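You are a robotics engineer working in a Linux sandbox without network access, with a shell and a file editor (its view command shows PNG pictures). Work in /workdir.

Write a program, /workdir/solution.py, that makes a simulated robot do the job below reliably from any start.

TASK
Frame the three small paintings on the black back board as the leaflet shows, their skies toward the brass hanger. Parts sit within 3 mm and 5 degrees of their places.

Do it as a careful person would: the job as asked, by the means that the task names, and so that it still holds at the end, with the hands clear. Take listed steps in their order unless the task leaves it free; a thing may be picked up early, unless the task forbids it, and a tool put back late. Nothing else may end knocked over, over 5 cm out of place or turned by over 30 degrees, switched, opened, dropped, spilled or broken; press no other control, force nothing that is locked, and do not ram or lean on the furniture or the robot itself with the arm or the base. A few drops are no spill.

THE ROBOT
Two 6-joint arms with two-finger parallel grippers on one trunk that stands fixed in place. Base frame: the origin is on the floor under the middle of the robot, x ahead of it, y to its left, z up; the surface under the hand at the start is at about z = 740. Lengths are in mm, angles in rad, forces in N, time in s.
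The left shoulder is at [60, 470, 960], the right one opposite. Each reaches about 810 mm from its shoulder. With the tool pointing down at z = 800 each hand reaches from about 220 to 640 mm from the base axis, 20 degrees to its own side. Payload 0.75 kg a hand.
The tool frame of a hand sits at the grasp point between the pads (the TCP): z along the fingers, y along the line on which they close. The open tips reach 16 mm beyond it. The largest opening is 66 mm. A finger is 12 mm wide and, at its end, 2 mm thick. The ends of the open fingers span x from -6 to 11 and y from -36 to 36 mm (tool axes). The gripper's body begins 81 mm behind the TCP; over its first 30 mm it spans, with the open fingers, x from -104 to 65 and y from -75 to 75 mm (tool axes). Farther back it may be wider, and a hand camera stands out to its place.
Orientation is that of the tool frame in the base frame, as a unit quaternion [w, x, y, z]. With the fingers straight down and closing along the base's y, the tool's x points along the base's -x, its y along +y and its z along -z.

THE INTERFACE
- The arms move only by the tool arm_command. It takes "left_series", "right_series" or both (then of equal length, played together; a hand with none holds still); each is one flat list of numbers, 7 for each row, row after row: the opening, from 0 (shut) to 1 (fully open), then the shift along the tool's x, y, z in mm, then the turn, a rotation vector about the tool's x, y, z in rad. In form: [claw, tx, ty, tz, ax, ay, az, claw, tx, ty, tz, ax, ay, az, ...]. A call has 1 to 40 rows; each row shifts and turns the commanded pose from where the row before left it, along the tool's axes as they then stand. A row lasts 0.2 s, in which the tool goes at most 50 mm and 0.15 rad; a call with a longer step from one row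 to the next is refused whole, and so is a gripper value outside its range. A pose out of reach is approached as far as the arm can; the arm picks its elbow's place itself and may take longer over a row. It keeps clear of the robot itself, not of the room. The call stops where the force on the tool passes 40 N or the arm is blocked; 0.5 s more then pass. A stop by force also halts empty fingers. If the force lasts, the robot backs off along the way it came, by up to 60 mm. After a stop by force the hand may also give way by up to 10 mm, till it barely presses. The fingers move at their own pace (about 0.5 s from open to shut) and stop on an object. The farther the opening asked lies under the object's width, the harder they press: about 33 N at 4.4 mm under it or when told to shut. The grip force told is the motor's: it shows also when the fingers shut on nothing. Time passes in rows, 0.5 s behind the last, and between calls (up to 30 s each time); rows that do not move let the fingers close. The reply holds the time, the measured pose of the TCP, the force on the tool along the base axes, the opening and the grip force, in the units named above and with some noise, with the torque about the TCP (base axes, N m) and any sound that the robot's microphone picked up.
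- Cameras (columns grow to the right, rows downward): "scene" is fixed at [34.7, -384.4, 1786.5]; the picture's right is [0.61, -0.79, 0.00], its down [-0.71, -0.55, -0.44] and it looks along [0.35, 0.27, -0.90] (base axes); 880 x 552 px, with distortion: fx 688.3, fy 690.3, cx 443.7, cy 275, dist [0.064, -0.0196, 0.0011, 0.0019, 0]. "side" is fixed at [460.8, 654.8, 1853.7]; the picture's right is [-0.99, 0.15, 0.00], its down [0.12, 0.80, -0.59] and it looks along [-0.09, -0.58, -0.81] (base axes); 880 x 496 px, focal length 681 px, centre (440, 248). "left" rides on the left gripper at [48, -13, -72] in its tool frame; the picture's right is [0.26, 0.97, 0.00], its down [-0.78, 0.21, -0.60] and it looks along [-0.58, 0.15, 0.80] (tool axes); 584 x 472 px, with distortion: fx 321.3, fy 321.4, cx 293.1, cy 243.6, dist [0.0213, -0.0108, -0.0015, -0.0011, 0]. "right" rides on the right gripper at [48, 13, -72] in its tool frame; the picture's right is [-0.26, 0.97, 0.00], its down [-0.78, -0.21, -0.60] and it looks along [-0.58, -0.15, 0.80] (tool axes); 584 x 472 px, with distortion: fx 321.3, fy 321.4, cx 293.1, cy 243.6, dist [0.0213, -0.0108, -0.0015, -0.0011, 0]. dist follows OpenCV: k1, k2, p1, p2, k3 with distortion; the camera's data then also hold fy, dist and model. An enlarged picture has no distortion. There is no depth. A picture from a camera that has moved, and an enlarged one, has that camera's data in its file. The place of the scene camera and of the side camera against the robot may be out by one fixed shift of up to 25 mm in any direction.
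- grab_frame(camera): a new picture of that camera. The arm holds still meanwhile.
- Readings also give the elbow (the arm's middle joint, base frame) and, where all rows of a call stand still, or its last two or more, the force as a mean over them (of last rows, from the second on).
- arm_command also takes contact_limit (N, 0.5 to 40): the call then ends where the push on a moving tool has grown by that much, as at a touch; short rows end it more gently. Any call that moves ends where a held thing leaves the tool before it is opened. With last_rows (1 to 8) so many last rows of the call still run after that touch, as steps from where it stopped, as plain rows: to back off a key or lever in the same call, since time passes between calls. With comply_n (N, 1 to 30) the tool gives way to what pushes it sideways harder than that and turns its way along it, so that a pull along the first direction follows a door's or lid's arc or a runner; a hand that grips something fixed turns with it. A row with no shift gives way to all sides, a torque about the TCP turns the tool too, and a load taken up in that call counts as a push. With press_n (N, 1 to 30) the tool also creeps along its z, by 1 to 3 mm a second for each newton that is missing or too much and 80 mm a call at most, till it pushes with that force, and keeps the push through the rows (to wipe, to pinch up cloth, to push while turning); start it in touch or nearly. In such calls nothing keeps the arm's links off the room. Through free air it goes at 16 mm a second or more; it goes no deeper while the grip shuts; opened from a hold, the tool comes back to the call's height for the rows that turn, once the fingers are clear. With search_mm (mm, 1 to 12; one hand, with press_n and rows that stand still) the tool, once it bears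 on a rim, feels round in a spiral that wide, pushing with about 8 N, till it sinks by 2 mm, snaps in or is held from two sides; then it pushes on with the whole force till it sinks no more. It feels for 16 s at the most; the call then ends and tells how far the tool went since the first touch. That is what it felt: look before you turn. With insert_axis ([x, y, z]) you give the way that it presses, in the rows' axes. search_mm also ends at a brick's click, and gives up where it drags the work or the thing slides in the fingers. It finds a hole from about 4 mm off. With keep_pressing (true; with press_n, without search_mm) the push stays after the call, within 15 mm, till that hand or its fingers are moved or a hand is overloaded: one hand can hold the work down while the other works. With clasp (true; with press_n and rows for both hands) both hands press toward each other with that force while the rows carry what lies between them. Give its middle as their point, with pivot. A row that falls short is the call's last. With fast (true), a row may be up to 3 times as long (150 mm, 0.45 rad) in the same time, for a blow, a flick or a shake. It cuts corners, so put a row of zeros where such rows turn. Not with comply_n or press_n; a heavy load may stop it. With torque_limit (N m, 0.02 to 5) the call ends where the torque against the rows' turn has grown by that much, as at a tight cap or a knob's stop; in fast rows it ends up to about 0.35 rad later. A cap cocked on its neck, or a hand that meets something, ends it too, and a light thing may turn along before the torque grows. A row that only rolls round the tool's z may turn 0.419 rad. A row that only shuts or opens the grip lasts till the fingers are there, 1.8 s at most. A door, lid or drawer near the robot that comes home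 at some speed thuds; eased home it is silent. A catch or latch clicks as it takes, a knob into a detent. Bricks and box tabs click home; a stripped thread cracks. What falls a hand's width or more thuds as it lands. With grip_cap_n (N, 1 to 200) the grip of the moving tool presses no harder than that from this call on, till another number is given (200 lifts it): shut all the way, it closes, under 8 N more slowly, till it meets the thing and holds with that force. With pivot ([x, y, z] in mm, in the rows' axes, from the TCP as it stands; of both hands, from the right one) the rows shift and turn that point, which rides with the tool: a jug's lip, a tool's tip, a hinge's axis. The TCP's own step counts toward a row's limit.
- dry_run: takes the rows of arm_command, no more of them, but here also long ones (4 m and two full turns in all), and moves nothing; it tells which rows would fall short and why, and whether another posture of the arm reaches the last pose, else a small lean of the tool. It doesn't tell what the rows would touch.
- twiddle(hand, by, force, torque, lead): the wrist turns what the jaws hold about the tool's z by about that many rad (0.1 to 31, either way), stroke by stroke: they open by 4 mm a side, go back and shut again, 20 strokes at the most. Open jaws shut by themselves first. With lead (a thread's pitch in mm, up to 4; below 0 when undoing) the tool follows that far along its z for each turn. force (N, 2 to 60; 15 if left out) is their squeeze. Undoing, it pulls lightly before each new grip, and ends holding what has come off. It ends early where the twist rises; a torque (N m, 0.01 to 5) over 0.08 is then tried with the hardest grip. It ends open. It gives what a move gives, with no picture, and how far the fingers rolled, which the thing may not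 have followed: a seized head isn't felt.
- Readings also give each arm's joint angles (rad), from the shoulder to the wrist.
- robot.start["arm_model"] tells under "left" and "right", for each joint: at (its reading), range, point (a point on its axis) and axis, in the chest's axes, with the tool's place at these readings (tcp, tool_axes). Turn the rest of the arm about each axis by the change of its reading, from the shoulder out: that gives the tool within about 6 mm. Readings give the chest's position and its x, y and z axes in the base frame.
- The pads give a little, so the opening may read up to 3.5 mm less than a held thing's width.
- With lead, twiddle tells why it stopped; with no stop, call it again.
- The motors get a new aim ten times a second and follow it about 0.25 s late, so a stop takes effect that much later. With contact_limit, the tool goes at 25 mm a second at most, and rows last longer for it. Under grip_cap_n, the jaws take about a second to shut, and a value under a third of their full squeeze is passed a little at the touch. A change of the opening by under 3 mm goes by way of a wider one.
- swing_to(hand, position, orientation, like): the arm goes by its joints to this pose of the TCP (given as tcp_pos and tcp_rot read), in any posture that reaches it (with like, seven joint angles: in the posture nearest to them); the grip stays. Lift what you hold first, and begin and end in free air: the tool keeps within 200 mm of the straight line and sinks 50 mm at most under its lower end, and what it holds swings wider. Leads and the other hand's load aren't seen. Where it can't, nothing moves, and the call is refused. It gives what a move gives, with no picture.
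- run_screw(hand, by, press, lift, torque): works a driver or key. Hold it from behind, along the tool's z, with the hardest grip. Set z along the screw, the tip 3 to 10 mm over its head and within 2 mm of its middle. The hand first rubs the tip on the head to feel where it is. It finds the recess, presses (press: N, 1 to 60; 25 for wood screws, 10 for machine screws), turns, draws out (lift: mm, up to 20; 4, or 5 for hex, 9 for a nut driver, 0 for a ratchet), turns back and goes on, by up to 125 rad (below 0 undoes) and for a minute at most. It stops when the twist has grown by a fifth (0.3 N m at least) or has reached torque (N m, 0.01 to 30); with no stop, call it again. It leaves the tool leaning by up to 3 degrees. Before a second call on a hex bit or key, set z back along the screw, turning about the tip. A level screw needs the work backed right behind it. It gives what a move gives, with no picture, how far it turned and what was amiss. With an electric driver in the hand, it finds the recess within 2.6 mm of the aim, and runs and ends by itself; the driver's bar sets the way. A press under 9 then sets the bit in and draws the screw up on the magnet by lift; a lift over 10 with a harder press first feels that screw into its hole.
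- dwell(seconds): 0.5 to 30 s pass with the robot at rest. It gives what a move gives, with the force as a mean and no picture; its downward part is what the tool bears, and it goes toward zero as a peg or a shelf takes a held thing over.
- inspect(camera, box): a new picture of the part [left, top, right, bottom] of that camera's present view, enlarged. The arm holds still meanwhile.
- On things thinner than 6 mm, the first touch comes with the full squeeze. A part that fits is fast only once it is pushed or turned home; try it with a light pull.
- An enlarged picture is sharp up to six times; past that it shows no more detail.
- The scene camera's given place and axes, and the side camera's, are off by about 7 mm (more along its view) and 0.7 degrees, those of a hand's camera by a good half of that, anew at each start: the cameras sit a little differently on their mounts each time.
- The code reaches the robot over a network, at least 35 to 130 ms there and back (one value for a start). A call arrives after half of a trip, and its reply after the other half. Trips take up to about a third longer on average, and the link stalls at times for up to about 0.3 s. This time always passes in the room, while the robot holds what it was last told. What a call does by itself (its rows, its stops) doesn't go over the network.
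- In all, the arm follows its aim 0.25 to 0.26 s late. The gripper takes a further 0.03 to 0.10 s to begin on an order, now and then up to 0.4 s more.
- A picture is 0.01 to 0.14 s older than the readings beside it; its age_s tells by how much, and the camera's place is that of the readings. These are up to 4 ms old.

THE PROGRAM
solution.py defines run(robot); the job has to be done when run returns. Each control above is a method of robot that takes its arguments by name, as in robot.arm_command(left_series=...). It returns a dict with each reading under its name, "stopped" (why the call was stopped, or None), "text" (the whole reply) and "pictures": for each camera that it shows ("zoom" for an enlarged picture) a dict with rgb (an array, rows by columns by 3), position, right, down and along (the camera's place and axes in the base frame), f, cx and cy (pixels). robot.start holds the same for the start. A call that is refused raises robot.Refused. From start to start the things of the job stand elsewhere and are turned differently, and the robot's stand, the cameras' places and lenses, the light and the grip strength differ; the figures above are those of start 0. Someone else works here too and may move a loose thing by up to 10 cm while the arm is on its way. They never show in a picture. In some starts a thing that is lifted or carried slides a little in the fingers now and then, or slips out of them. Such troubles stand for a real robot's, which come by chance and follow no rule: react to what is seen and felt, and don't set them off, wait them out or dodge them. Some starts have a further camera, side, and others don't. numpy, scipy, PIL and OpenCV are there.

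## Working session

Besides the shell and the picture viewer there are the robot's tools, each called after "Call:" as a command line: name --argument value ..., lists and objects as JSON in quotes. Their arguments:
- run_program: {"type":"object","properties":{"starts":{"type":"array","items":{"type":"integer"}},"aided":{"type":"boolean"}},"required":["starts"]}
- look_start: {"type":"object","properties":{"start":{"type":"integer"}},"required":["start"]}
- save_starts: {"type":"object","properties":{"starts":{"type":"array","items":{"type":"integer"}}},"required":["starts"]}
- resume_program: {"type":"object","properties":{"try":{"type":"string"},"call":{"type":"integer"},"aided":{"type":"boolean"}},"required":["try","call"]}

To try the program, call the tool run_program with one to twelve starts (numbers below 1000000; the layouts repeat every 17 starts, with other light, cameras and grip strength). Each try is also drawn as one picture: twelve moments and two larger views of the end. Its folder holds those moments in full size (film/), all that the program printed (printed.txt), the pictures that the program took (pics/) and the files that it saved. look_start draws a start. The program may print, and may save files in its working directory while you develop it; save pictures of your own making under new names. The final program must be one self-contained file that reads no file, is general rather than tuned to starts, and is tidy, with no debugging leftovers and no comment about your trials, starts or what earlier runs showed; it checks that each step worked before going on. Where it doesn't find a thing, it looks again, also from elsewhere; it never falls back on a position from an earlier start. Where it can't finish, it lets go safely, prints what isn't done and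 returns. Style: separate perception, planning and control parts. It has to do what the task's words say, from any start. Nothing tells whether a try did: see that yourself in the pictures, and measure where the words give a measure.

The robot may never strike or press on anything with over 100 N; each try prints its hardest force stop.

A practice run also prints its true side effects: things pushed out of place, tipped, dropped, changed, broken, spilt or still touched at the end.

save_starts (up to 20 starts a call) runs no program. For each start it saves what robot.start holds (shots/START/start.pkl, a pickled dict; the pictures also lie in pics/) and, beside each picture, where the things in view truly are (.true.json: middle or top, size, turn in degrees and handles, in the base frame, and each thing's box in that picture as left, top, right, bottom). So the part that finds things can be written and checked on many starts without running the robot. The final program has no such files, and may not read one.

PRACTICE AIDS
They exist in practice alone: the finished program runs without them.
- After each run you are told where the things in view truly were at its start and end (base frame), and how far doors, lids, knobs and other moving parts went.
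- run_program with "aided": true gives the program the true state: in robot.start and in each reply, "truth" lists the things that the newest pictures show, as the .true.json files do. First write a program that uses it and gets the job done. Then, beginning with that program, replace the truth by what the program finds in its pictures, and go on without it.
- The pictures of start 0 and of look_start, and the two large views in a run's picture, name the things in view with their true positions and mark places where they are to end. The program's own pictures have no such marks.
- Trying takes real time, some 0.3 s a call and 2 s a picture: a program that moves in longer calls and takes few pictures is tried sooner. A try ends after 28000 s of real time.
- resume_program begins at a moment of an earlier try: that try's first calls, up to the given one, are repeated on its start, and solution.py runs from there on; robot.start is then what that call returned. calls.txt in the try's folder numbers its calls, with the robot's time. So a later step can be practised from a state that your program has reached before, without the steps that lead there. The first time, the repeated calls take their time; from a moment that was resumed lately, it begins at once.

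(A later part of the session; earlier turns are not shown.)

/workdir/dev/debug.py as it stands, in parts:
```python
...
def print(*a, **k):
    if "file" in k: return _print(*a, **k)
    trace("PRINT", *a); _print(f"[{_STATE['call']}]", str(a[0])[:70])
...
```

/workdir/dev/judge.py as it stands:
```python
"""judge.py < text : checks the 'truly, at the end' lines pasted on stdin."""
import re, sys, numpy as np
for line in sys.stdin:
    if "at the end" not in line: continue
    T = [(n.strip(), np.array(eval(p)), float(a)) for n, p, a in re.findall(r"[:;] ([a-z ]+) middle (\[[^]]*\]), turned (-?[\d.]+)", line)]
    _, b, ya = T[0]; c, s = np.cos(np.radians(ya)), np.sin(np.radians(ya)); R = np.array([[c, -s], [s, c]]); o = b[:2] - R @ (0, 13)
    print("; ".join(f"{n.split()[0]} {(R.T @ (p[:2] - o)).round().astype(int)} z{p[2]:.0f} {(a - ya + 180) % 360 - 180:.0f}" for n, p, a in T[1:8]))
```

```bash
cd /workdir && cmp solution.py dev/final_v3.py && echo "solution.py = final_v3" && ls runs | tail -13 && ls runs/045_start133 runs/045_start133/film && cat > /tmp/end045.txt <<'EOF'
truly, at the end (base frame, mm): back board middle [479.0, -156.0, 750.0], turned -11.0 degrees; forest painting middle [408.0, -155.0, 760.0], turned -11.0 degrees; lake painting middle [477.0, -168.0, 760.0], turned -11.0 degrees; field painting middle [546.0, -181.0, 760.0], turned -11.0 degrees; long frame moulding middle [491.0, -97.0, 762.0], turned 169.0 degrees; long frame moulding middle [463.0, -240.0, 762.0], turned -11.0 degrees; short frame moulding middle [597.0, -191.0, 762.0], turned 79.0 degrees; short frame moulding middle [357.0, -146.0, 762.0], turned -101.0 degrees
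truly, at the end (base frame, mm): back board middle [433.0, 2.0, 750.0], turned 43.0 degrees; forest painting middle [391.0, -55.0, 760.0], turned 43.0 degrees; lake painting middle [442.0, -7.0, 760.0], turned 43.0 degrees; field painting middle [493.0, 41.0, 760.0], turned 43.0 degrees; long frame moulding middle [492.0, -60.0, 762.0], turned 43.0 degrees; long frame moulding middle [392.0, 46.0, 762.0], turned -137.0 degrees; short frame moulding middle [352.0, -90.0, 762.0], turned -47.0 degrees; short frame moulding middle [531.0, 76.0, 762.0], turned 133.0 degrees
truly, at the end (base frame, mm): back board middle [394.0, 93.0, 750.0], turned 106.0 degrees; forest painting middle [426.0, 30.0, 760.0], turned 106.0 degrees; lake painting middle [406.0, 97.0, 760.0], turned 107.0 degrees; field painting middle [386.0, 164.0, 760.0], turned 107.0 degrees; long frame moulding middle [476.0, 118.0, 762.0], turned 106.0 degrees; long frame moulding middle [336.0, 76.0, 762.0], turned -73.0 degrees; short frame moulding middle [441.0, -20.0, 762.0], turned 16.0 degrees; short frame moulding middle [372.0, 214.0, 762.0], turned -164.0 degrees
truly, at the end (base frame, mm): back board middle [456.0, -146.0, 750.0], turned 1.0 degrees; forest painting middle [386.0, -160.0, 760.0], turned 1.0 degrees; lake painting middle [457.0, -159.0, 760.0], turned 0.0 degrees; field painting middle [526.0, -158.0, 760.0], turned 1.0 degrees; long frame moulding middle [457.0, -232.0, 762.0], turned 1.0 degrees; long frame moulding middle [456.0, -86.0, 762.0], turned -179.0 degrees; short frame moulding middle [578.0, -157.0, 762.0], turned 91.0 degrees; short frame moulding middle [334.0, -161.0, 762.0], turned -89.0 degrees
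truly, at the end (base frame, mm): back board middle [420.0, -72.0, 750.0], turned -10.0 degrees; forest painting middle [349.0, -73.0, 760.0], turned -10.0 degrees; lake painting middle [418.0, -85.0, 760.0], turned -10.0 degrees; field painting middle [487.0, -97.0, 760.0], turned -10.0 degrees; long frame moulding middle [405.0, -157.0, 762.0], turned -10.0 degrees; long frame moulding middle [430.0, -13.0, 762.0], turned 170.0 degrees; short frame moulding middle [298.0, -64.0, 762.0], turned -100.0 degrees; short frame moulding middle [538.0, -106.0, 762.0], turned 80.0 degrees
truly, at the end (base frame, mm): back board middle [442.0, -7.0, 750.0], turned -120.0 degrees; forest painting middle [466.0, 60.0, 760.0], turned -120.0 degrees; lake painting middle [431.0, 0.0, 760.0], turned -120.0 degrees; field painting middle [396.0, -61.0, 760.0], turned -120.0 degrees; long frame moulding middle [494.0, -37.0, 762.0], turned 60.0 degrees; long frame moulding middle [368.0, 36.0, 762.0], turned -120.0 degrees; short frame moulding middle [370.0, -106.0, 762.0], turned -30.0 degrees; short frame moulding middle [492.0, 105.0, 762.0], turned 150.0 degrees
truly, at the end (base frame, mm): back board middle [434.0, -134.0, 750.0], turned -70.0 degrees; forest painting middle [398.0, -73.0, 760.0], turned -70.0 degrees; lake painting middle [421.0, -139.0, 760.0], turned -70.0 degrees; field painting middle [445.0, -204.0, 760.0], turned -70.0 degrees; long frame moulding middle [490.0, -114.0, 762.0], turned 110.0 degrees; long frame moulding middle [353.0, -164.0, 762.0], turned -70.0 degrees; short frame moulding middle [380.0, -24.0, 762.0], turned -160.0 degrees; short frame moulding middle [463.0, -253.0, 762.0], turned 20.0 degrees
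truly, at the end (base frame, mm): back board middle [401.0, -38.0, 750.0], turned -1.0 degrees; forest painting middle [331.0, -49.0, 760.0], turned -1.0 degrees; lake painting middle [401.0, -51.0, 760.0], turned -1.0 degrees; field painting middle [471.0, -52.0, 760.0], turned -1.0 degrees; long frame moulding middle [402.0, 22.0, 762.0], turned 179.0 degrees; long frame moulding middle [400.0, -124.0, 762.0], turned -1.0 degrees; short frame moulding middle [279.0, -49.0, 762.0], turned -91.0 degrees; short frame moulding middle [523.0, -52.0, 762.0], turned 89.0 degrees
truly, at the end (base frame, mm): back board middle [448.0, -130.0, 750.0], turned -90.0 degrees; forest painting middle [435.0, -60.0, 760.0], turned -90.0 degrees; lake painting middle [435.0, -130.0, 760.0], turned -90.0 degrees; field painting middle [435.0, -200.0, 760.0], turned -90.0 degrees; long frame moulding middle [508.0, -130.0, 762.0], turned 90.0 degrees; long frame moulding middle [362.0, -130.0, 762.0], turned -90.0 degrees; short frame moulding middle [435.0, -8.0, 762.0], turned 180.0 degrees; short frame moulding middle [435.0, -252.0, 762.0], turned 0.0 degrees
truly, at the end (base frame, mm): back board middle [481.0, -1.0, 750.0], turned -126.0 degrees; forest painting middle [512.0, 64.0, 760.0], turned -126.0 degrees; lake painting middle [471.0, 7.0, 760.0], turned -126.0 degrees; field painting middle [430.0, -50.0, 760.0], turned -126.0 degrees; long frame moulding middle [412.0, 50.0, 762.0], turned -126.0 degrees; long frame moulding middle [530.0, -36.0, 762.0], turned 54.0 degrees; short frame moulding middle [399.0, -92.0, 762.0], turned -36.0 degrees; short frame moulding middle [543.0, 105.0, 762.0], turned 144.0 degrees
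truly, at the end (base frame, mm): back board middle [516.0, -44.0, 750.0], turned -107.0 degrees; forest painting middle [524.0, 27.0, 760.0], turned -107.0 degrees; lake painting middle [503.0, -40.0, 760.0], turned -107.0 degrees; field painting middle [483.0, -107.0, 760.0], turned -107.0 degrees; long frame moulding middle [574.0, -61.0, 762.0], turned 73.0 degrees; long frame moulding middle [434.0, -19.0, 762.0], turned -107.0 degrees; short frame moulding middle [468.0, -157.0, 762.0], turned -17.0 degrees; short frame moulding middle [539.0, 77.0, 762.0], turned 163.0 degrees
truly, at the end (base frame, mm): back board middle [471.0, -197.0, 750.0], turned 1.0 degrees; forest painting middle [401.0, -212.0, 760.0], turned 1.0 degrees; lake painting middle [471.0, -210.0, 760.0], turned 1.0 degrees; field painting middle [541.0, -208.0, 760.0], turned 1.0 degrees; long frame moulding middle [470.0, -137.0, 762.0], turned -179.0 degrees; long frame moulding middle [473.0, -283.0, 762.0], turned 1.0 degrees; short frame moulding middle [349.0, -213.0, 762.0], turned -89.0 degrees; short frame moulding middle [593.0, -207.0, 762.0], turned 91.0 degrees
EOF
python3 dev/judge.py < /tmp/end045.txt
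```

```text
solution.py = final_v3
044_start128
045_start130
045_start131
045_start132
045_start133
045_start134
045_start135
045_start136
045_start137
045_start138
045_start139
045_start140
045_start141
runs/045_start133:
calls.txt
film
film.png
pics
printed.txt
solution.py

runs/045_start133/film:
00_0s.png
01_45s.png
02_107s.png
03_154s.png
04_246s.png
05_366s.png
06_547s.png
07_732s.png
08_901s.png
09_1010s.png
10_1187s.png
11_1325s.png
forest [-70   0] z760 0; lake [0 1] z760 0; field [71  1] z760 0; long [ 1 73] z762 -180; long [  0 -73] z762 0; short [123   1] z762 90; short [-122    0] z762 -90
forest [-70   0] z760 0; lake [0 0] z760 0; field [70  1] z760 0; long [  1 -73] z762 0; long [ 0 73] z762 -180; short [-122    1] z762 -90; short [122   0] z762 90
forest [-69   0] z760 0; lake [1 0] z760 1; field [70  1] z760 1; long [  1 -73] z762 0; long [ 0 73] z762 -179; short [-122   -1] z762 -90; short [122   1] z762 90
forest [-70   0] z760 0; lake [1 0] z760 -1; field [70  0] z760 0; long [ -1 -73] z762 0; long [ 1 73] z762 -180; short [122   0] z762 90; short [-122    0] z762 -90
forest [-70   0] z760 0; lake [0 0] z760 0; field [70  0] z760 0; long [  0 -73] z762 0; long [ 0 73] z762 -180; short [-122    0] z762 -90; short [122   0] z762 90
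forest [-70   0] z760 0; lake [-1  0] z760 0; field [70  0] z760 0; long [ 0 73] z762 -180; long [  0 -73] z762 0; short [122   0] z762 90; short [-122    0] z762 -90
forest [-70   0] z760 0; lake [ 0 -1] z760 0; field [70 -1] z760 0; long [ 0 72] z762 -180; long [  0 -73] z762 0; short [-122    0] z762 -90; short [122   0] z762 90
forest [-70   1] z760 0; lake [0 0] z760 0; field [70  0] z760 0; long [ 0 73] z762 -180; long [  1 -73] z762 0; short [-122    0] z762 -90; short [122   1] z762 90
forest [-70   0] z760 0; lake [0 0] z760 0; field [70  0] z760 0; long [ 0 73] z762 -180; long [  0 -73] z762 0; short [-122    0] z762 -90; short [122   0] z762 90
forest [-71   0] z760 0; lake [-1  0] z760 0; field [70  1] z760 0; long [ -1 -73] z762 0; long [ 0 73] z762 -180; short [122   0] z762 90; short [-122    1] z762 -90
forest [-70   0] z760 0; lake [ 0 -1] z760 0; field [70  0] z760 0; long [-1 73] z762 -180; long [  0 -73] z762 0; short [122   0] z762 90; short [-122    0] z762 -90
forest [-70  -1] z760 0; lake [0 0] z760 0; field [70  1] z760 0; long [ 0 73] z762 -180; long [  0 -73] z762 0; short [-122   -1] z762 -90; short [122   1] z762 90
```

View /workdir/runs/045_start133/film.png

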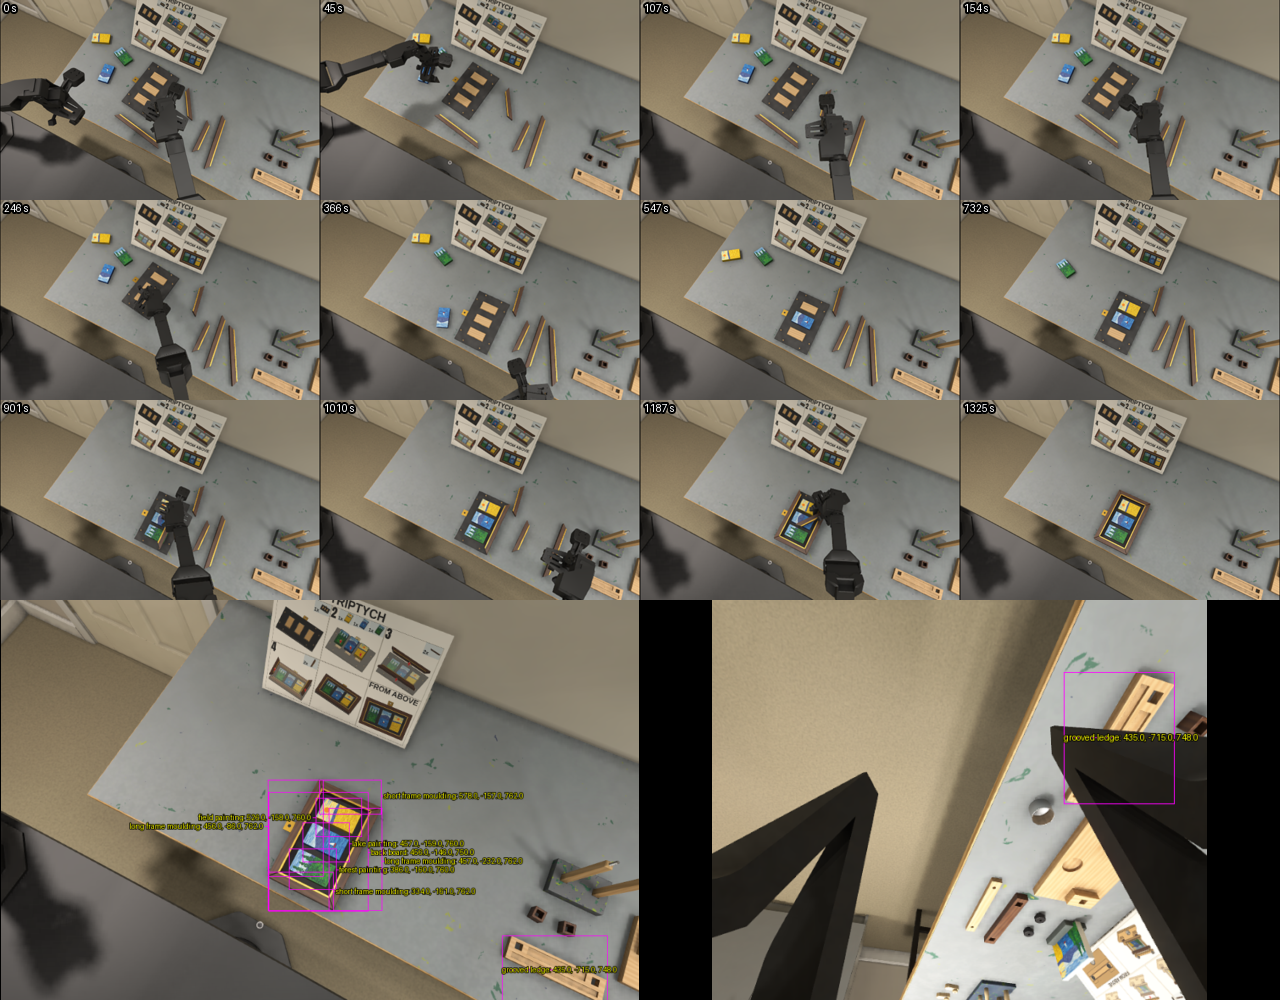

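Call:
run_program --starts '[142,143,144,145,146,147,148,149,150,151,152,153]' --aided false

```text
start 142: the program ran to its end; ended at 858 s after 507 calls; force stops 0; side effects: none; picture: runs/046_start142/film.png
truly, at the start (base frame, mm): back board middle [522.0, -46.0, 750.0], turned -85.0 degrees; forest painting middle [443.0, 222.0, 749.0], turned 83.0 degrees; lake painting middle [375.0, 339.0, 749.0], turned 138.0 degrees; field painting middle [522.0, 360.0, 749.0], turned 58.0 degrees; long frame moulding middle [316.0, 30.0, 751.0], turned -87.0 degrees; long frame moulding middle [379.0, -429.0, 751.0], turned 130.0 degrees; short frame moulding middle [504.0, -232.0, 751.0], turned -5.0 degrees; short frame moulding middle [357.0, -213.0, 751.0], turned 86.0 degrees
truly, at the end (base frame, mm): back board middle [404.0, -1.0, 750.0], turned 0.0 degrees; forest painting middle [335.0, -13.0, 760.0], turned 0.0 degrees; lake painting middle [405.0, -13.0, 760.0], turned 0.0 degrees; field painting middle [474.0, -14.0, 760.0], turned 0.0 degrees; long frame moulding middle [405.0, 60.0, 762.0], turned 180.0 degrees; long frame moulding middle [404.0, -87.0, 762.0], turned 0.0 degrees; short frame moulding middle [527.0, -14.0, 762.0], turned 90.0 degrees; short frame moulding middle [283.0, -13.0, 762.0], turned -90.0 degrees; grooved ledge middle [385.0, -715.0, 748.0], turned -88.0 degrees; square collar middle [475.0, -650.0, 753.0], turned -97.0 degrees; square collar middle [475.0, -715.0, 753.0], turned -83.0 degrees
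The triptych is framed.

start 143: the program ran to its end; ended at 883 s after 551 calls; force stops 0; side effects: none; picture: runs/046_start143/film.png
truly, at the start (base frame, mm): back board middle [541.0, -25.0, 750.0], turned -97.0 degrees; forest painting middle [532.0, 197.0, 749.0], turned -110.0 degrees; lake painting middle [381.0, 198.0, 749.0], turned -124.0 degrees; field painting middle [687.0, 288.0, 749.0], turned -119.0 degrees; long frame moulding middle [346.0, -64.0, 751.0], turned 69.0 degrees; long frame moulding middle [583.0, -374.0, 751.0], turned -7.0 degrees; short frame moulding middle [542.0, -212.0, 751.0], turned -180.0 degrees; short frame moulding middle [419.0, -292.0, 751.0], turned 18.0 degrees
truly, at the end (base frame, mm): back board middle [478.0, -10.0, 750.0], turned -119.0 degrees; forest painting middle [500.0, 58.0, 760.0], turned -119.0 degrees; lake painting middle [467.0, -3.0, 760.0], turned -119.0 degrees; field painting middle [433.0, -65.0, 760.0], turned -119.0 degrees; long frame moulding middle [402.0, 31.0, 762.0], turned -119.0 degrees; long frame moulding middle [530.0, -39.0, 762.0], turned 61.0 degrees; short frame moulding middle [408.0, -111.0, 762.0], turned -28.0 degrees; short frame moulding middle [525.0, 103.0, 762.0], turned 151.0 degrees; grooved ledge middle [385.0, -715.0, 748.0], turned -88.0 degrees; square collar middle [475.0, -650.0, 753.0], turned -97.0 degrees; square collar middle [475.0, -715.0, 753.0], turned -83.0 degrees
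The triptych is framed.

start 144: the program ran to its end; ended at 1309 s after 858 calls; force stops 0; side effects: none; picture: runs/046_start144/film.png
truly, at the start (base frame, mm): back board middle [528.0, -69.0, 750.0], turned -85.0 degrees; forest painting middle [426.0, 172.0, 749.0], turned -151.0 degrees; lake painting middle [454.0, 291.0, 749.0], turned 89.0 degrees; field painting middle [580.0, 265.0, 749.0], turned 152.0 degrees; long frame moulding middle [319.0, -101.0, 751.0], turned -83.0 degrees; long frame moulding middle [428.0, -437.0, 751.0], turned -176.0 degrees; short frame moulding middle [470.0, -295.0, 751.0], turned 4.0 degrees; short frame moulding middle [536.0, -378.0, 751.0], turned 4.0 degrees
truly, at the end (base frame, mm): back board middle [466.0, -123.0, 750.0], turned -92.0 degrees; forest painting middle [456.0, -52.0, 760.0], turned -92.0 degrees; lake painting middle [453.0, -122.0, 760.0], turned -92.0 degrees; field painting middle [451.0, -192.0, 760.0], turned -92.0 degrees; long frame moulding middle [526.0, -125.0, 762.0], turned 88.0 degrees; long frame moulding middle [380.0, -120.0, 762.0], turned -92.0 degrees; short frame moulding middle [449.0, -244.0, 762.0], turned -2.0 degrees; short frame moulding middle [458.0, 0.0, 762.0], turned 178.0 degrees; grooved ledge middle [385.0, -765.0, 748.0], turned -88.0 degrees; square collar middle [475.0, -700.0, 753.0], turned -97.0 degrees; square collar middle [475.0, -765.0, 753.0], turned -83.0 degrees
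Setback: the long moulding does not go into its place.
Setback: something lies where the long moulding was to be laid.
Setback: something lies where the long moulding was to be laid.
Setback: something lies where the long moulding was to be laid.
The triptych is framed.

start 145: the program ran to its end; ended at 1200 s after 757 calls; force stops 0; side effects: none; picture: runs/046_start145/film.png
truly, at the start (base frame, mm): back board middle [492.0, -102.0, 750.0], turned -97.0 degrees; forest painting middle [402.0, 180.0, 749.0], turned -25.0 degrees; lake painting middle [373.0, 304.0, 749.0], turned -122.0 degrees; field painting middle [550.0, 193.0, 749.0], turned -72.0 degrees; long frame moulding middle [261.0, -55.0, 751.0], turned -87.0 degrees; long frame moulding middle [318.0, -484.0, 751.0], turned 126.0 degrees; short frame moulding middle [508.0, -276.0, 751.0], turned 3.0 degrees; short frame moulding middle [344.0, -191.0, 751.0], turned -87.0 degrees; leaflet middle [748.0, -31.0, 873.0], turned -87.0 degrees
truly, at the end (base frame, mm): back board middle [417.0, 79.0, 750.0], turned -62.0 degrees; forest painting middle [373.0, 135.0, 760.0], turned -62.0 degrees; lake painting middle [406.0, 73.0, 760.0], turned -62.0 degrees; field painting middle [439.0, 11.0, 760.0], turned -62.0 degrees; long frame moulding middle [471.0, 108.0, 762.0], turned 118.0 degrees; long frame moulding middle [342.0, 39.0, 762.0], turned -62.0 degrees; short frame moulding middle [463.0, -35.0, 762.0], turned 28.0 degrees; short frame moulding middle [348.0, 181.0, 762.0], turned -152.0 degrees; grooved ledge middle [335.0, -765.0, 748.0], turned -88.0 degrees; square collar middle [425.0, -700.0, 753.0], turned -97.0 degrees; square collar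 middle [425.0, -765.0, 753.0], turned -83.0 degrees; easel post middle [525.0, -725.0, 851.0], turned -90.0 degrees
Setback: the forest painting is not where it was seen.
Setback: the long moulding does not go into its place.
The triptych is framed.

start 146: the program ran to its end; ended at 926 s after 556 calls; force stops 0; side effects: none; picture: runs/046_start146/film.png
truly, at the start (base frame, mm): back board middle [512.0, -86.0, 750.0], turned -86.0 degrees; forest painting middle [503.0, 112.0, 749.0], turned 79.0 degrees; lake painting middle [443.0, 262.0, 749.0], turned -51.0 degrees; field painting middle [698.0, 190.0, 749.0], turned -66.0 degrees; long frame moulding middle [342.0, -80.0, 751.0], turned -87.0 degrees; long frame moulding middle [559.0, -489.0, 751.0], turned 34.0 degrees; short frame moulding middle [468.0, -288.0, 751.0], turned 9.0 degrees; short frame moulding middle [434.0, -373.0, 751.0], turned 2.0 degrees
truly, at the end (base frame, mm): back board middle [402.0, -82.0, 750.0], turned -5.0 degrees; forest painting middle [332.0, -89.0, 760.0], turned -5.0 degrees; lake painting middle [401.0, -95.0, 760.0], turned -5.0 degrees; field painting middle [471.0, -101.0, 760.0], turned -5.0 degrees; long frame moulding middle [395.0, -168.0, 762.0], turned -5.0 degrees; long frame moulding middle [408.0, -22.0, 762.0], turned 175.0 degrees; short frame moulding middle [280.0, -85.0, 762.0], turned -95.0 degrees; short frame moulding middle [523.0, -105.0, 762.0], turned 85.0 degrees; grooved ledge middle [385.0, -765.0, 748.0], turned -88.0 degrees; square collar middle [475.0, -700.0, 753.0], turned -97.0 degrees; square collar middle [475.0, -765.0, 753.0], turned -83.0 degrees
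The triptych is framed.

start 147: the program ran to its end; ended at 1037 s after 587 calls; force stops 0; side effects: none; picture: runs/046_start147/film.png
truly, at the start (base frame, mm): back board middle [503.0, -124.0, 750.0], turned 15.0 degrees; forest painting middle [416.0, 248.0, 749.0], turned 99.0 degrees; lake painting middle [460.0, 140.0, 749.0], turned 171.0 degrees; field painting middle [569.0, 90.0, 749.0], turned 120.0 degrees; long frame moulding middle [309.0, -44.0, 751.0], turned -96.0 degrees; long frame moulding middle [458.0, -573.0, 751.0], turned -33.0 degrees; short frame moulding middle [454.0, -314.0, 751.0], turned 175.0 degrees; short frame moulding middle [466.0, -444.0, 751.0], turned -14.0 degrees
truly, at the end (base frame, mm): back board middle [459.0, -157.0, 750.0], turned -13.0 degrees; forest painting middle [388.0, -154.0, 760.0], turned -13.0 degrees; lake painting middle [457.0, -170.0, 760.0], turned -13.0 degrees; field painting middle [525.0, -185.0, 760.0], turned -13.0 degrees; long frame moulding middle [440.0, -241.0, 762.0], turned -13.0 degrees; long frame moulding middle [473.0, -99.0, 762.0], turned 167.0 degrees; short frame moulding middle [338.0, -143.0, 762.0], turned -103.0 degrees; short frame moulding middle [576.0, -197.0, 762.0], turned 77.0 degrees; grooved ledge middle [385.0, -815.0, 748.0], turned -88.0 degrees; square collar middle [475.0, -750.0, 753.0], turned -97.0 degrees
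The triptych is framed.

start 148: the program ran to its end; ended at 820 s after 491 calls; force stops 0; side effects: none; picture: runs/046_start148/film.png
truly, at the start (base frame, mm): back board middle [466.0, 15.0, 750.0], turned 5.0 degrees; forest painting middle [608.0, 204.0, 749.0], turned 105.0 degrees; lake painting middle [407.0, 195.0, 749.0], turned 77.0 degrees; field painting middle [519.0, 321.0, 749.0], turned -151.0 degrees; long frame moulding middle [277.0, -11.0, 751.0], turned -89.0 degrees; long frame moulding middle [489.0, -388.0, 751.0], turned -10.0 degrees; short frame moulding middle [318.0, -274.0, 751.0], turned 89.0 degrees; short frame moulding middle [447.0, -177.0, 751.0], turned 27.0 degrees
truly, at the end (base frame, mm): back board middle [436.0, 2.0, 750.0], turned 40.0 degrees; forest painting middle [390.0, -53.0, 760.0], turned 40.0 degrees; lake painting middle [444.0, -8.0, 760.0], turned 40.0 degrees; field painting middle [498.0, 36.0, 760.0], turned 40.0 degrees; long frame moulding middle [490.0, -65.0, 762.0], turned 40.0 degrees; long frame moulding middle [398.0, 48.0, 762.0], turned -140.0 degrees; short frame moulding middle [350.0, -86.0, 762.0], turned -51.0 degrees; short frame moulding middle [538.0, 70.0, 762.0], turned 129.0 degrees; grooved ledge middle [335.0, -715.0, 748.0], turned -88.0 degrees; square collar middle [425.0, -650.0, 753.0], turned -97.0 degrees; square collar middle [425.0, -715.0, 753.0], turned -83.0 degrees; easel post middle [525.0, -675.0, 851.0], turned -90.0 degrees; easel post middle [525.0, -745.0, 851.0], turned -90.0 degrees
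The triptych is framed.

start 149: the program ran to its end; ended at 883 s after 559 calls; force stops 0; side effects: none; picture: runs/046_start149/film.png
truly, at the start (base frame, mm): back board middle [521.0, -22.0, 750.0], turned -178.0 degrees; forest painting middle [588.0, 179.0, 749.0], turned -2.0 degrees; lake painting middle [421.0, 163.0, 749.0], turned -95.0 degrees; field painting middle [486.0, 288.0, 749.0], turned -168.0 degrees; long frame moulding middle [316.0, -95.0, 751.0], turned 104.0 degrees; long frame moulding middle [439.0, -288.0, 751.0], turned -2.0 degrees; short frame moulding middle [483.0, -199.0, 751.0], turned -177.0 degrees; short frame moulding middle [430.0, -347.0, 751.0], turned 2.0 degrees
truly, at the end (base frame, mm): back board middle [393.0, 97.0, 750.0], turned 107.0 degrees; forest painting middle [426.0, 34.0, 760.0], turned 107.0 degrees; lake painting middle [406.0, 101.0, 760.0], turned 107.0 degrees; field painting middle [385.0, 167.0, 760.0], turned 107.0 degrees; long frame moulding middle [476.0, 122.0, 762.0], turned 107.0 degrees; long frame moulding middle [336.0, 80.0, 762.0], turned -73.0 degrees; short frame moulding middle [441.0, -16.0, 762.0], turned 17.0 degrees; short frame moulding middle [370.0, 217.0, 762.0], turned -163.0 degrees; grooved ledge middle [385.0, -715.0, 748.0], turned -88.0 degrees; square collar middle [475.0, -650.0, 753.0], turned -97.0 degrees; square collar middle [475.0, -715.0, 753.0], turned -83.0 degrees
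Setback: the left arm was stopped: stopped in row 4 (left hand): the held thing left the tool; the commanded pose is now the measured one.
The triptych is framed.

start 150: the program ran to its end; ended at 1132 s after 717 calls; force stops 0; side effects: none; picture: runs/046_start150/film.png
truly, at the start (base frame, mm): back board middle [578.0, -18.0, 750.0], turned -8.0 degrees; forest painting middle [676.0, 188.0, 749.0], turned -24.0 degrees; lake painting middle [549.0, 214.0, 749.0], turned 99.0 degrees; field painting middle [716.0, 349.0, 749.0], turned 22.0 degrees; long frame moulding middle [365.0, -70.0, 751.0], turned -99.0 degrees; long frame moulding middle [480.0, -419.0, 751.0], turned -176.0 degrees; short frame moulding middle [591.0, -231.0, 751.0], turned 30.0 degrees; short frame moulding middle [473.0, -353.0, 751.0], turned 179.0 degrees
truly, at the end (base frame, mm): back board middle [515.0, -201.0, 750.0], turned -13.0 degrees; forest painting middle [444.0, -198.0, 760.0], turned -13.0 degrees; lake painting middle [512.0, -214.0, 760.0], turned -13.0 degrees; field painting middle [580.0, -230.0, 760.0], turned -13.0 degrees; long frame moulding middle [528.0, -143.0, 762.0], turned 167.0 degrees; long frame moulding middle [495.0, -285.0, 762.0], turned -13.0 degrees; short frame moulding middle [393.0, -187.0, 762.0], turned -103.0 degrees; short frame moulding middle [630.0, -242.0, 762.0], turned 77.0 degrees; grooved ledge middle [435.0, -715.0, 748.0], turned -88.0 degrees
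Setback: the long moulding is not where it was seen.
The triptych is framed.

start 151: the program ran to its end; ended at 901 s after 553 calls; force stops 0; side effects: none; picture: runs/046_start151/film.png
truly, at the start (base frame, mm): back board middle [492.0, -38.0, 750.0], turned -75.0 degrees; forest painting middle [539.0, 206.0, 749.0], turned 69.0 degrees; lake painting middle [347.0, 246.0, 749.0], turned -77.0 degrees; field painting middle [498.0, 361.0, 749.0], turned -89.0 degrees; long frame moulding middle [313.0, 1.0, 751.0], turned -80.0 degrees; long frame moulding middle [579.0, -454.0, 751.0], turned -112.0 degrees; short frame moulding middle [385.0, -231.0, 751.0], turned 6.0 degrees; short frame moulding middle [413.0, -320.0, 751.0], turned -6.0 degrees
truly, at the end (base frame, mm): back board middle [451.0, 76.0, 750.0], turned -75.0 degrees; forest painting middle [420.0, 140.0, 760.0], turned -75.0 degrees; lake painting middle [438.0, 72.0, 760.0], turned -75.0 degrees; field painting middle [456.0, 5.0, 760.0], turned -75.0 degrees; long frame moulding middle [367.0, 54.0, 762.0], turned -75.0 degrees; long frame moulding middle [508.0, 92.0, 762.0], turned 105.0 degrees; short frame moulding middle [469.0, -45.0, 762.0], turned 15.0 degrees; short frame moulding middle [406.0, 190.0, 762.0], turned -165.0 degrees; grooved ledge middle [385.0, -715.0, 748.0], turned -88.0 degrees; square collar middle [475.0, -650.0, 753.0], turned -97.0 degrees; square collar middle [475.0, -715.0, 753.0], turned -83.0 degrees
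The triptych is framed.

start 152: the program ran to its end; ended at 820 s after 531 calls; force stops 0; side effects: none; picture: runs/046_start152/film.png
truly, at the start (base frame, mm): back board middle [475.0, -87.0, 750.0], turned -75.0 degrees; forest painting middle [336.0, 161.0, 749.0], turned -104.0 degrees; lake painting middle [344.0, 271.0, 749.0], turned -161.0 degrees; field painting middle [505.0, 286.0, 749.0], turned -47.0 degrees; long frame moulding middle [246.0, -67.0, 751.0], turned 89.0 degrees; long frame moulding middle [406.0, -496.0, 751.0], turned 67.0 degrees; short frame moulding middle [466.0, -297.0, 751.0], turned 3.0 degrees; short frame moulding middle [440.0, -342.0, 751.0], turned 0.0 degrees
truly, at the end (base frame, mm): back board middle [442.0, -8.0, 750.0], turned -119.0 degrees; forest painting middle [465.0, 59.0, 760.0], turned -119.0 degrees; lake painting middle [431.0, -2.0, 760.0], turned -119.0 degrees; field painting middle [397.0, -63.0, 760.0], turned -119.0 degrees; long frame moulding middle [495.0, -37.0, 762.0], turned 61.0 degrees; long frame moulding middle [367.0, 33.0, 762.0], turned -119.0 degrees; short frame moulding middle [372.0, -109.0, 762.0], turned -29.0 degrees; short frame moulding middle [490.0, 105.0, 762.0], turned 151.0 degrees; grooved ledge middle [335.0, -765.0, 748.0], turned -88.0 degrees; square collar middle [425.0, -700.0, 753.0], turned -97.0 degrees; square collar middle [425.0, -765.0, 753.0], turned -83.0 degrees; easel post middle [525.0, -725.0, 851.0], turned -90.0 degrees; easel post middle [525.0, -795.0, 851.0], turned -90.0 degrees
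The triptych is framed.

start 153: the program ran to its end; ended at 1191 s after 721 calls; force stops 0; side effects: none; picture: runs/046_start153/film.png
truly, at the start (base frame, mm): back board middle [433.0, -134.0, 750.0], turned -70.0 degrees; forest painting middle [433.0, 148.0, 749.0], turned -90.0 degrees; lake painting middle [300.0, 201.0, 749.0], turned 118.0 degrees; field painting middle [579.0, 124.0, 749.0], turned -167.0 degrees; long frame moulding middle [258.0, -86.0, 751.0], turned -94.0 degrees; long frame moulding middle [384.0, -575.0, 751.0], turned 48.0 degrees; short frame moulding middle [495.0, -344.0, 751.0], turned 3.0 degrees; short frame moulding middle [459.0, -398.0, 751.0], turned 4.0 degrees; easel post middle [525.0, -775.0, 851.0], turned -90.0 degrees
truly, at the end (base frame, mm): back board middle [435.0, -133.0, 750.0], turned -71.0 degrees; forest painting middle [400.0, -71.0, 760.0], turned -71.0 degrees; lake painting middle [423.0, -137.0, 760.0], turned -71.0 degrees; field painting middle [446.0, -204.0, 760.0], turned -71.0 degrees; long frame moulding middle [492.0, -113.0, 762.0], turned 109.0 degrees; long frame moulding middle [354.0, -162.0, 762.0], turned -71.0 degrees; short frame moulding middle [463.0, -253.0, 762.0], turned 20.0 degrees; short frame moulding middle [383.0, -22.0, 762.0], turned -161.0 degrees; grooved ledge middle [335.0, -815.0, 748.0], turned -88.0 degrees; square collar middle [425.0, -750.0, 753.0], turned -97.0 degrees; square collar middle [425.0, -815.0, 753.0], turned -83.0 degrees; easel post middle [525.0, -775.0, 851.0], turned -90.0 degrees
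Setback: the left arm was stopped: stopped in row 4 (left hand): the held thing left the tool; the commanded pose is now the measured one.
Setback: the long moulding is not where it was seen.
Setback: the right arm was stopped: stopped in row 16 (right hand): the held thing left the tool; the commanded pose is now the measured one.
Setback: the right arm was stopped: stopped in row 2 (right hand): the held thing left the tool; the commanded pose is now the measured one.
The triptych is framed.
```

```bash
cd /workdir && ls runs/045_start130/pics | tail -24 && cat dev/mont.py
```

```text
546_right.json
546_right.png
550_right.json
550_right.png
553_right.json
553_right.png
557_right.json
557_right.png
573_right.json
573_right.png
578_right.json
578_right.png
583_scene.json
583_scene.png
584_zoom.json
584_zoom.png
587_left.json
587_left.png
590_left.json
590_left.png
596_right.json
596_right.png
599_right.json
599_right.png
import sys,cv2,numpy as np
out=sys.argv[1]; nc=int(sys.argv[2]); fs=sys.argv[3:]
ims=[cv2.imread(f) for f in fs]
h=max(i.shape[0] for i in ims); w=max(i.shape[1] for i in ims)
T=[]
for f,i in zip(fs,ims):
    t=np.zeros((h,w,3),np.uint8); t[:i.shape[0],:i.shape[1]]=i
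    cv2.putText(t,f.split('/')[-1][:-4],(5,16),0,0.5,(0,0,255),1); T.append(t)
while len(T)%nc: T.append(np.zeros((h,w,3),np.uint8))
cv2.imwrite(out,np.vstack([np.hstack(T[k:k+nc]) for k in range(0,len(T),nc)]))
```

```bash
cd /workdir && cmp solution.py dev/final_v3.py && cmp solution.py runs/046_start153/solution.py && echo "same file as tried" && python3 - <<'EOF'
import numpy as np
# board, forest, lake, field, long, long, short, short: x, y, z, turn as reported at the end of run 046
E = {
142: "404 -1 750 0; 335 -13 760 0; 405 -13 760 0; 474 -14 760 0; 405 60 762 180; 404 -87 762 0; 527 -14 762 90; 283 -13 762 -90",
143: "478 -10 750 -119; 500 58 760 -119; 467 -3 760 -119; 433 -65 760 -119; 402 31 762 -119; 530 -39 762 61; 408 -111 762 -28; 525 103 762 151",
144: "466 -123 750 -92; 456 -52 760 -92; 453 -122 760 -92; 451 -192 760 -92; 526 -125 762 88; 380 -120 762 -92; 449 -244 762 -2; 458 0 762 178",
145: "417 79 750 -62; 373 135 760 -62; 406 73 760 -62; 439 11 760 -62; 471 108 762 118; 342 39 762 -62; 463 -35 762 28; 348 181 762 -152",
146: "402 -82 750 -5; 332 -89 760 -5; 401 -95 760 -5; 471 -101 760 -5; 395 -168 762 -5; 408 -22 762 175; 280 -85 762 -95; 523 -105 762 85",
147: "459 -157 750 -13; 388 -154 760 -13; 457 -170 760 -13; 525 -185 760 -13; 440 -241 762 -13; 473 -99 762 167; 338 -143 762 -103; 576 -197 762 77",
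148: "436 2 750 40; 390 -53 760 40; 444 -8 760 40; 498 36 760 40; 490 -65 762 40; 398 48 762 -140; 350 -86 762 -51; 538 70 762 129",
149: "393 97 750 107; 426 34 760 107; 406 101 760 107; 385 167 760 107; 476 122 762 107; 336 80 762 -73; 441 -16 762 17; 370 217 762 -163",
150: "515 -201 750 -13; 444 -198 760 -13; 512 -214 760 -13; 580 -230 760 -13; 528 -143 762 167; 495 -285 762 -13; 393 -187 762 -103; 630 -242 762 77",
151: "451 76 750 -75; 420 140 760 -75; 438 72 760 -75; 456 5 760 -75; 367 54 762 -75; 508 92 762 105; 469 -45 762 15; 406 190 762 -165",
152: "442 -8 750 -119; 465 59 760 -119; 431 -2 760 -119; 397 -63 760 -119; 495 -37 762 61; 367 33 762 -119; 372 -109 762 -29; 490 105 762 151",
153: "435 -133 750 -71; 400 -71 760 -71; 423 -137 760 -71; 446 -204 760 -71; 492 -113 762 109; 354 -162 762 -71; 463 -253 762 20; 383 -22 762 -161"}
W = [[(-70,0,760,0)],[(0,0,760,0)],[(70,0,760,0)]] + [[(0,73,762,180),(0,-73,762,0)]]*2 + [[(122,0,762,90),(-122,0,762,-90)]]*2
for s, t in E.items():
    T = np.array([r.split() for r in t.split(";")], float); a = np.radians(T[0,3]); R = np.array([[np.cos(a),-np.sin(a)],[np.sin(a),np.cos(a)]])
    o = T[0,:2] - R @ (0,13); out = []
    for r, ws in zip(T[1:], W):
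        p = np.r_[R.T @ (r[:2]-o), r[2]]
        out.append(min((np.linalg.norm(p-w[:3]), abs((r[3]-T[0,3]-w[3]+180)%360-180)) for w in ws))
    print(s, "worst mm %.1f, worst deg %.0f;" % tuple(np.max(out,0)), "board moved")
EOF
python3 - <<'EOF'
import glob, cv2, numpy as np
tiles = []
for d in sorted(glob.glob('/workdir/runs/04[56]_start*')):
    f = sorted(glob.glob(d + '/pics/*_zoom.png'), key=lambda n: int(n.split('/')[-1].split('_')[0]))[-1]
    im = cv2.resize(cv2.imread(f), (384, 241), interpolation=cv2.INTER_AREA)
    cv2.putText(im, d.split('start')[-1], (5, 18), 0, 0.6, (0, 0, 255), 2); tiles.append(im)
cv2.imwrite('/workdir/ends_045_046.png', np.vstack([np.hstack(tiles[k:k+4]) for k in range(0, 24, 4)]))
EOF
```

```text
same file as tried
142 worst mm 1.4, worst deg 0; board moved
143 worst mm 1.0, worst deg 1; board moved
144 worst mm 1.0, worst deg 0; board moved
145 worst mm 1.3, worst deg 0; board moved
146 worst mm 1.0, worst deg 0; board moved
147 worst mm 1.1, worst deg 0; board moved
148 worst mm 1.7, worst deg 1; board moved
149 worst mm 0.8, worst deg 0; board moved
150 worst mm 1.3, worst deg 0; board moved
151 worst mm 1.1, worst deg 0; board moved
152 worst mm 0.8, worst deg 0; board moved
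153 worst mm 1.0, worst deg 1; board moved
```

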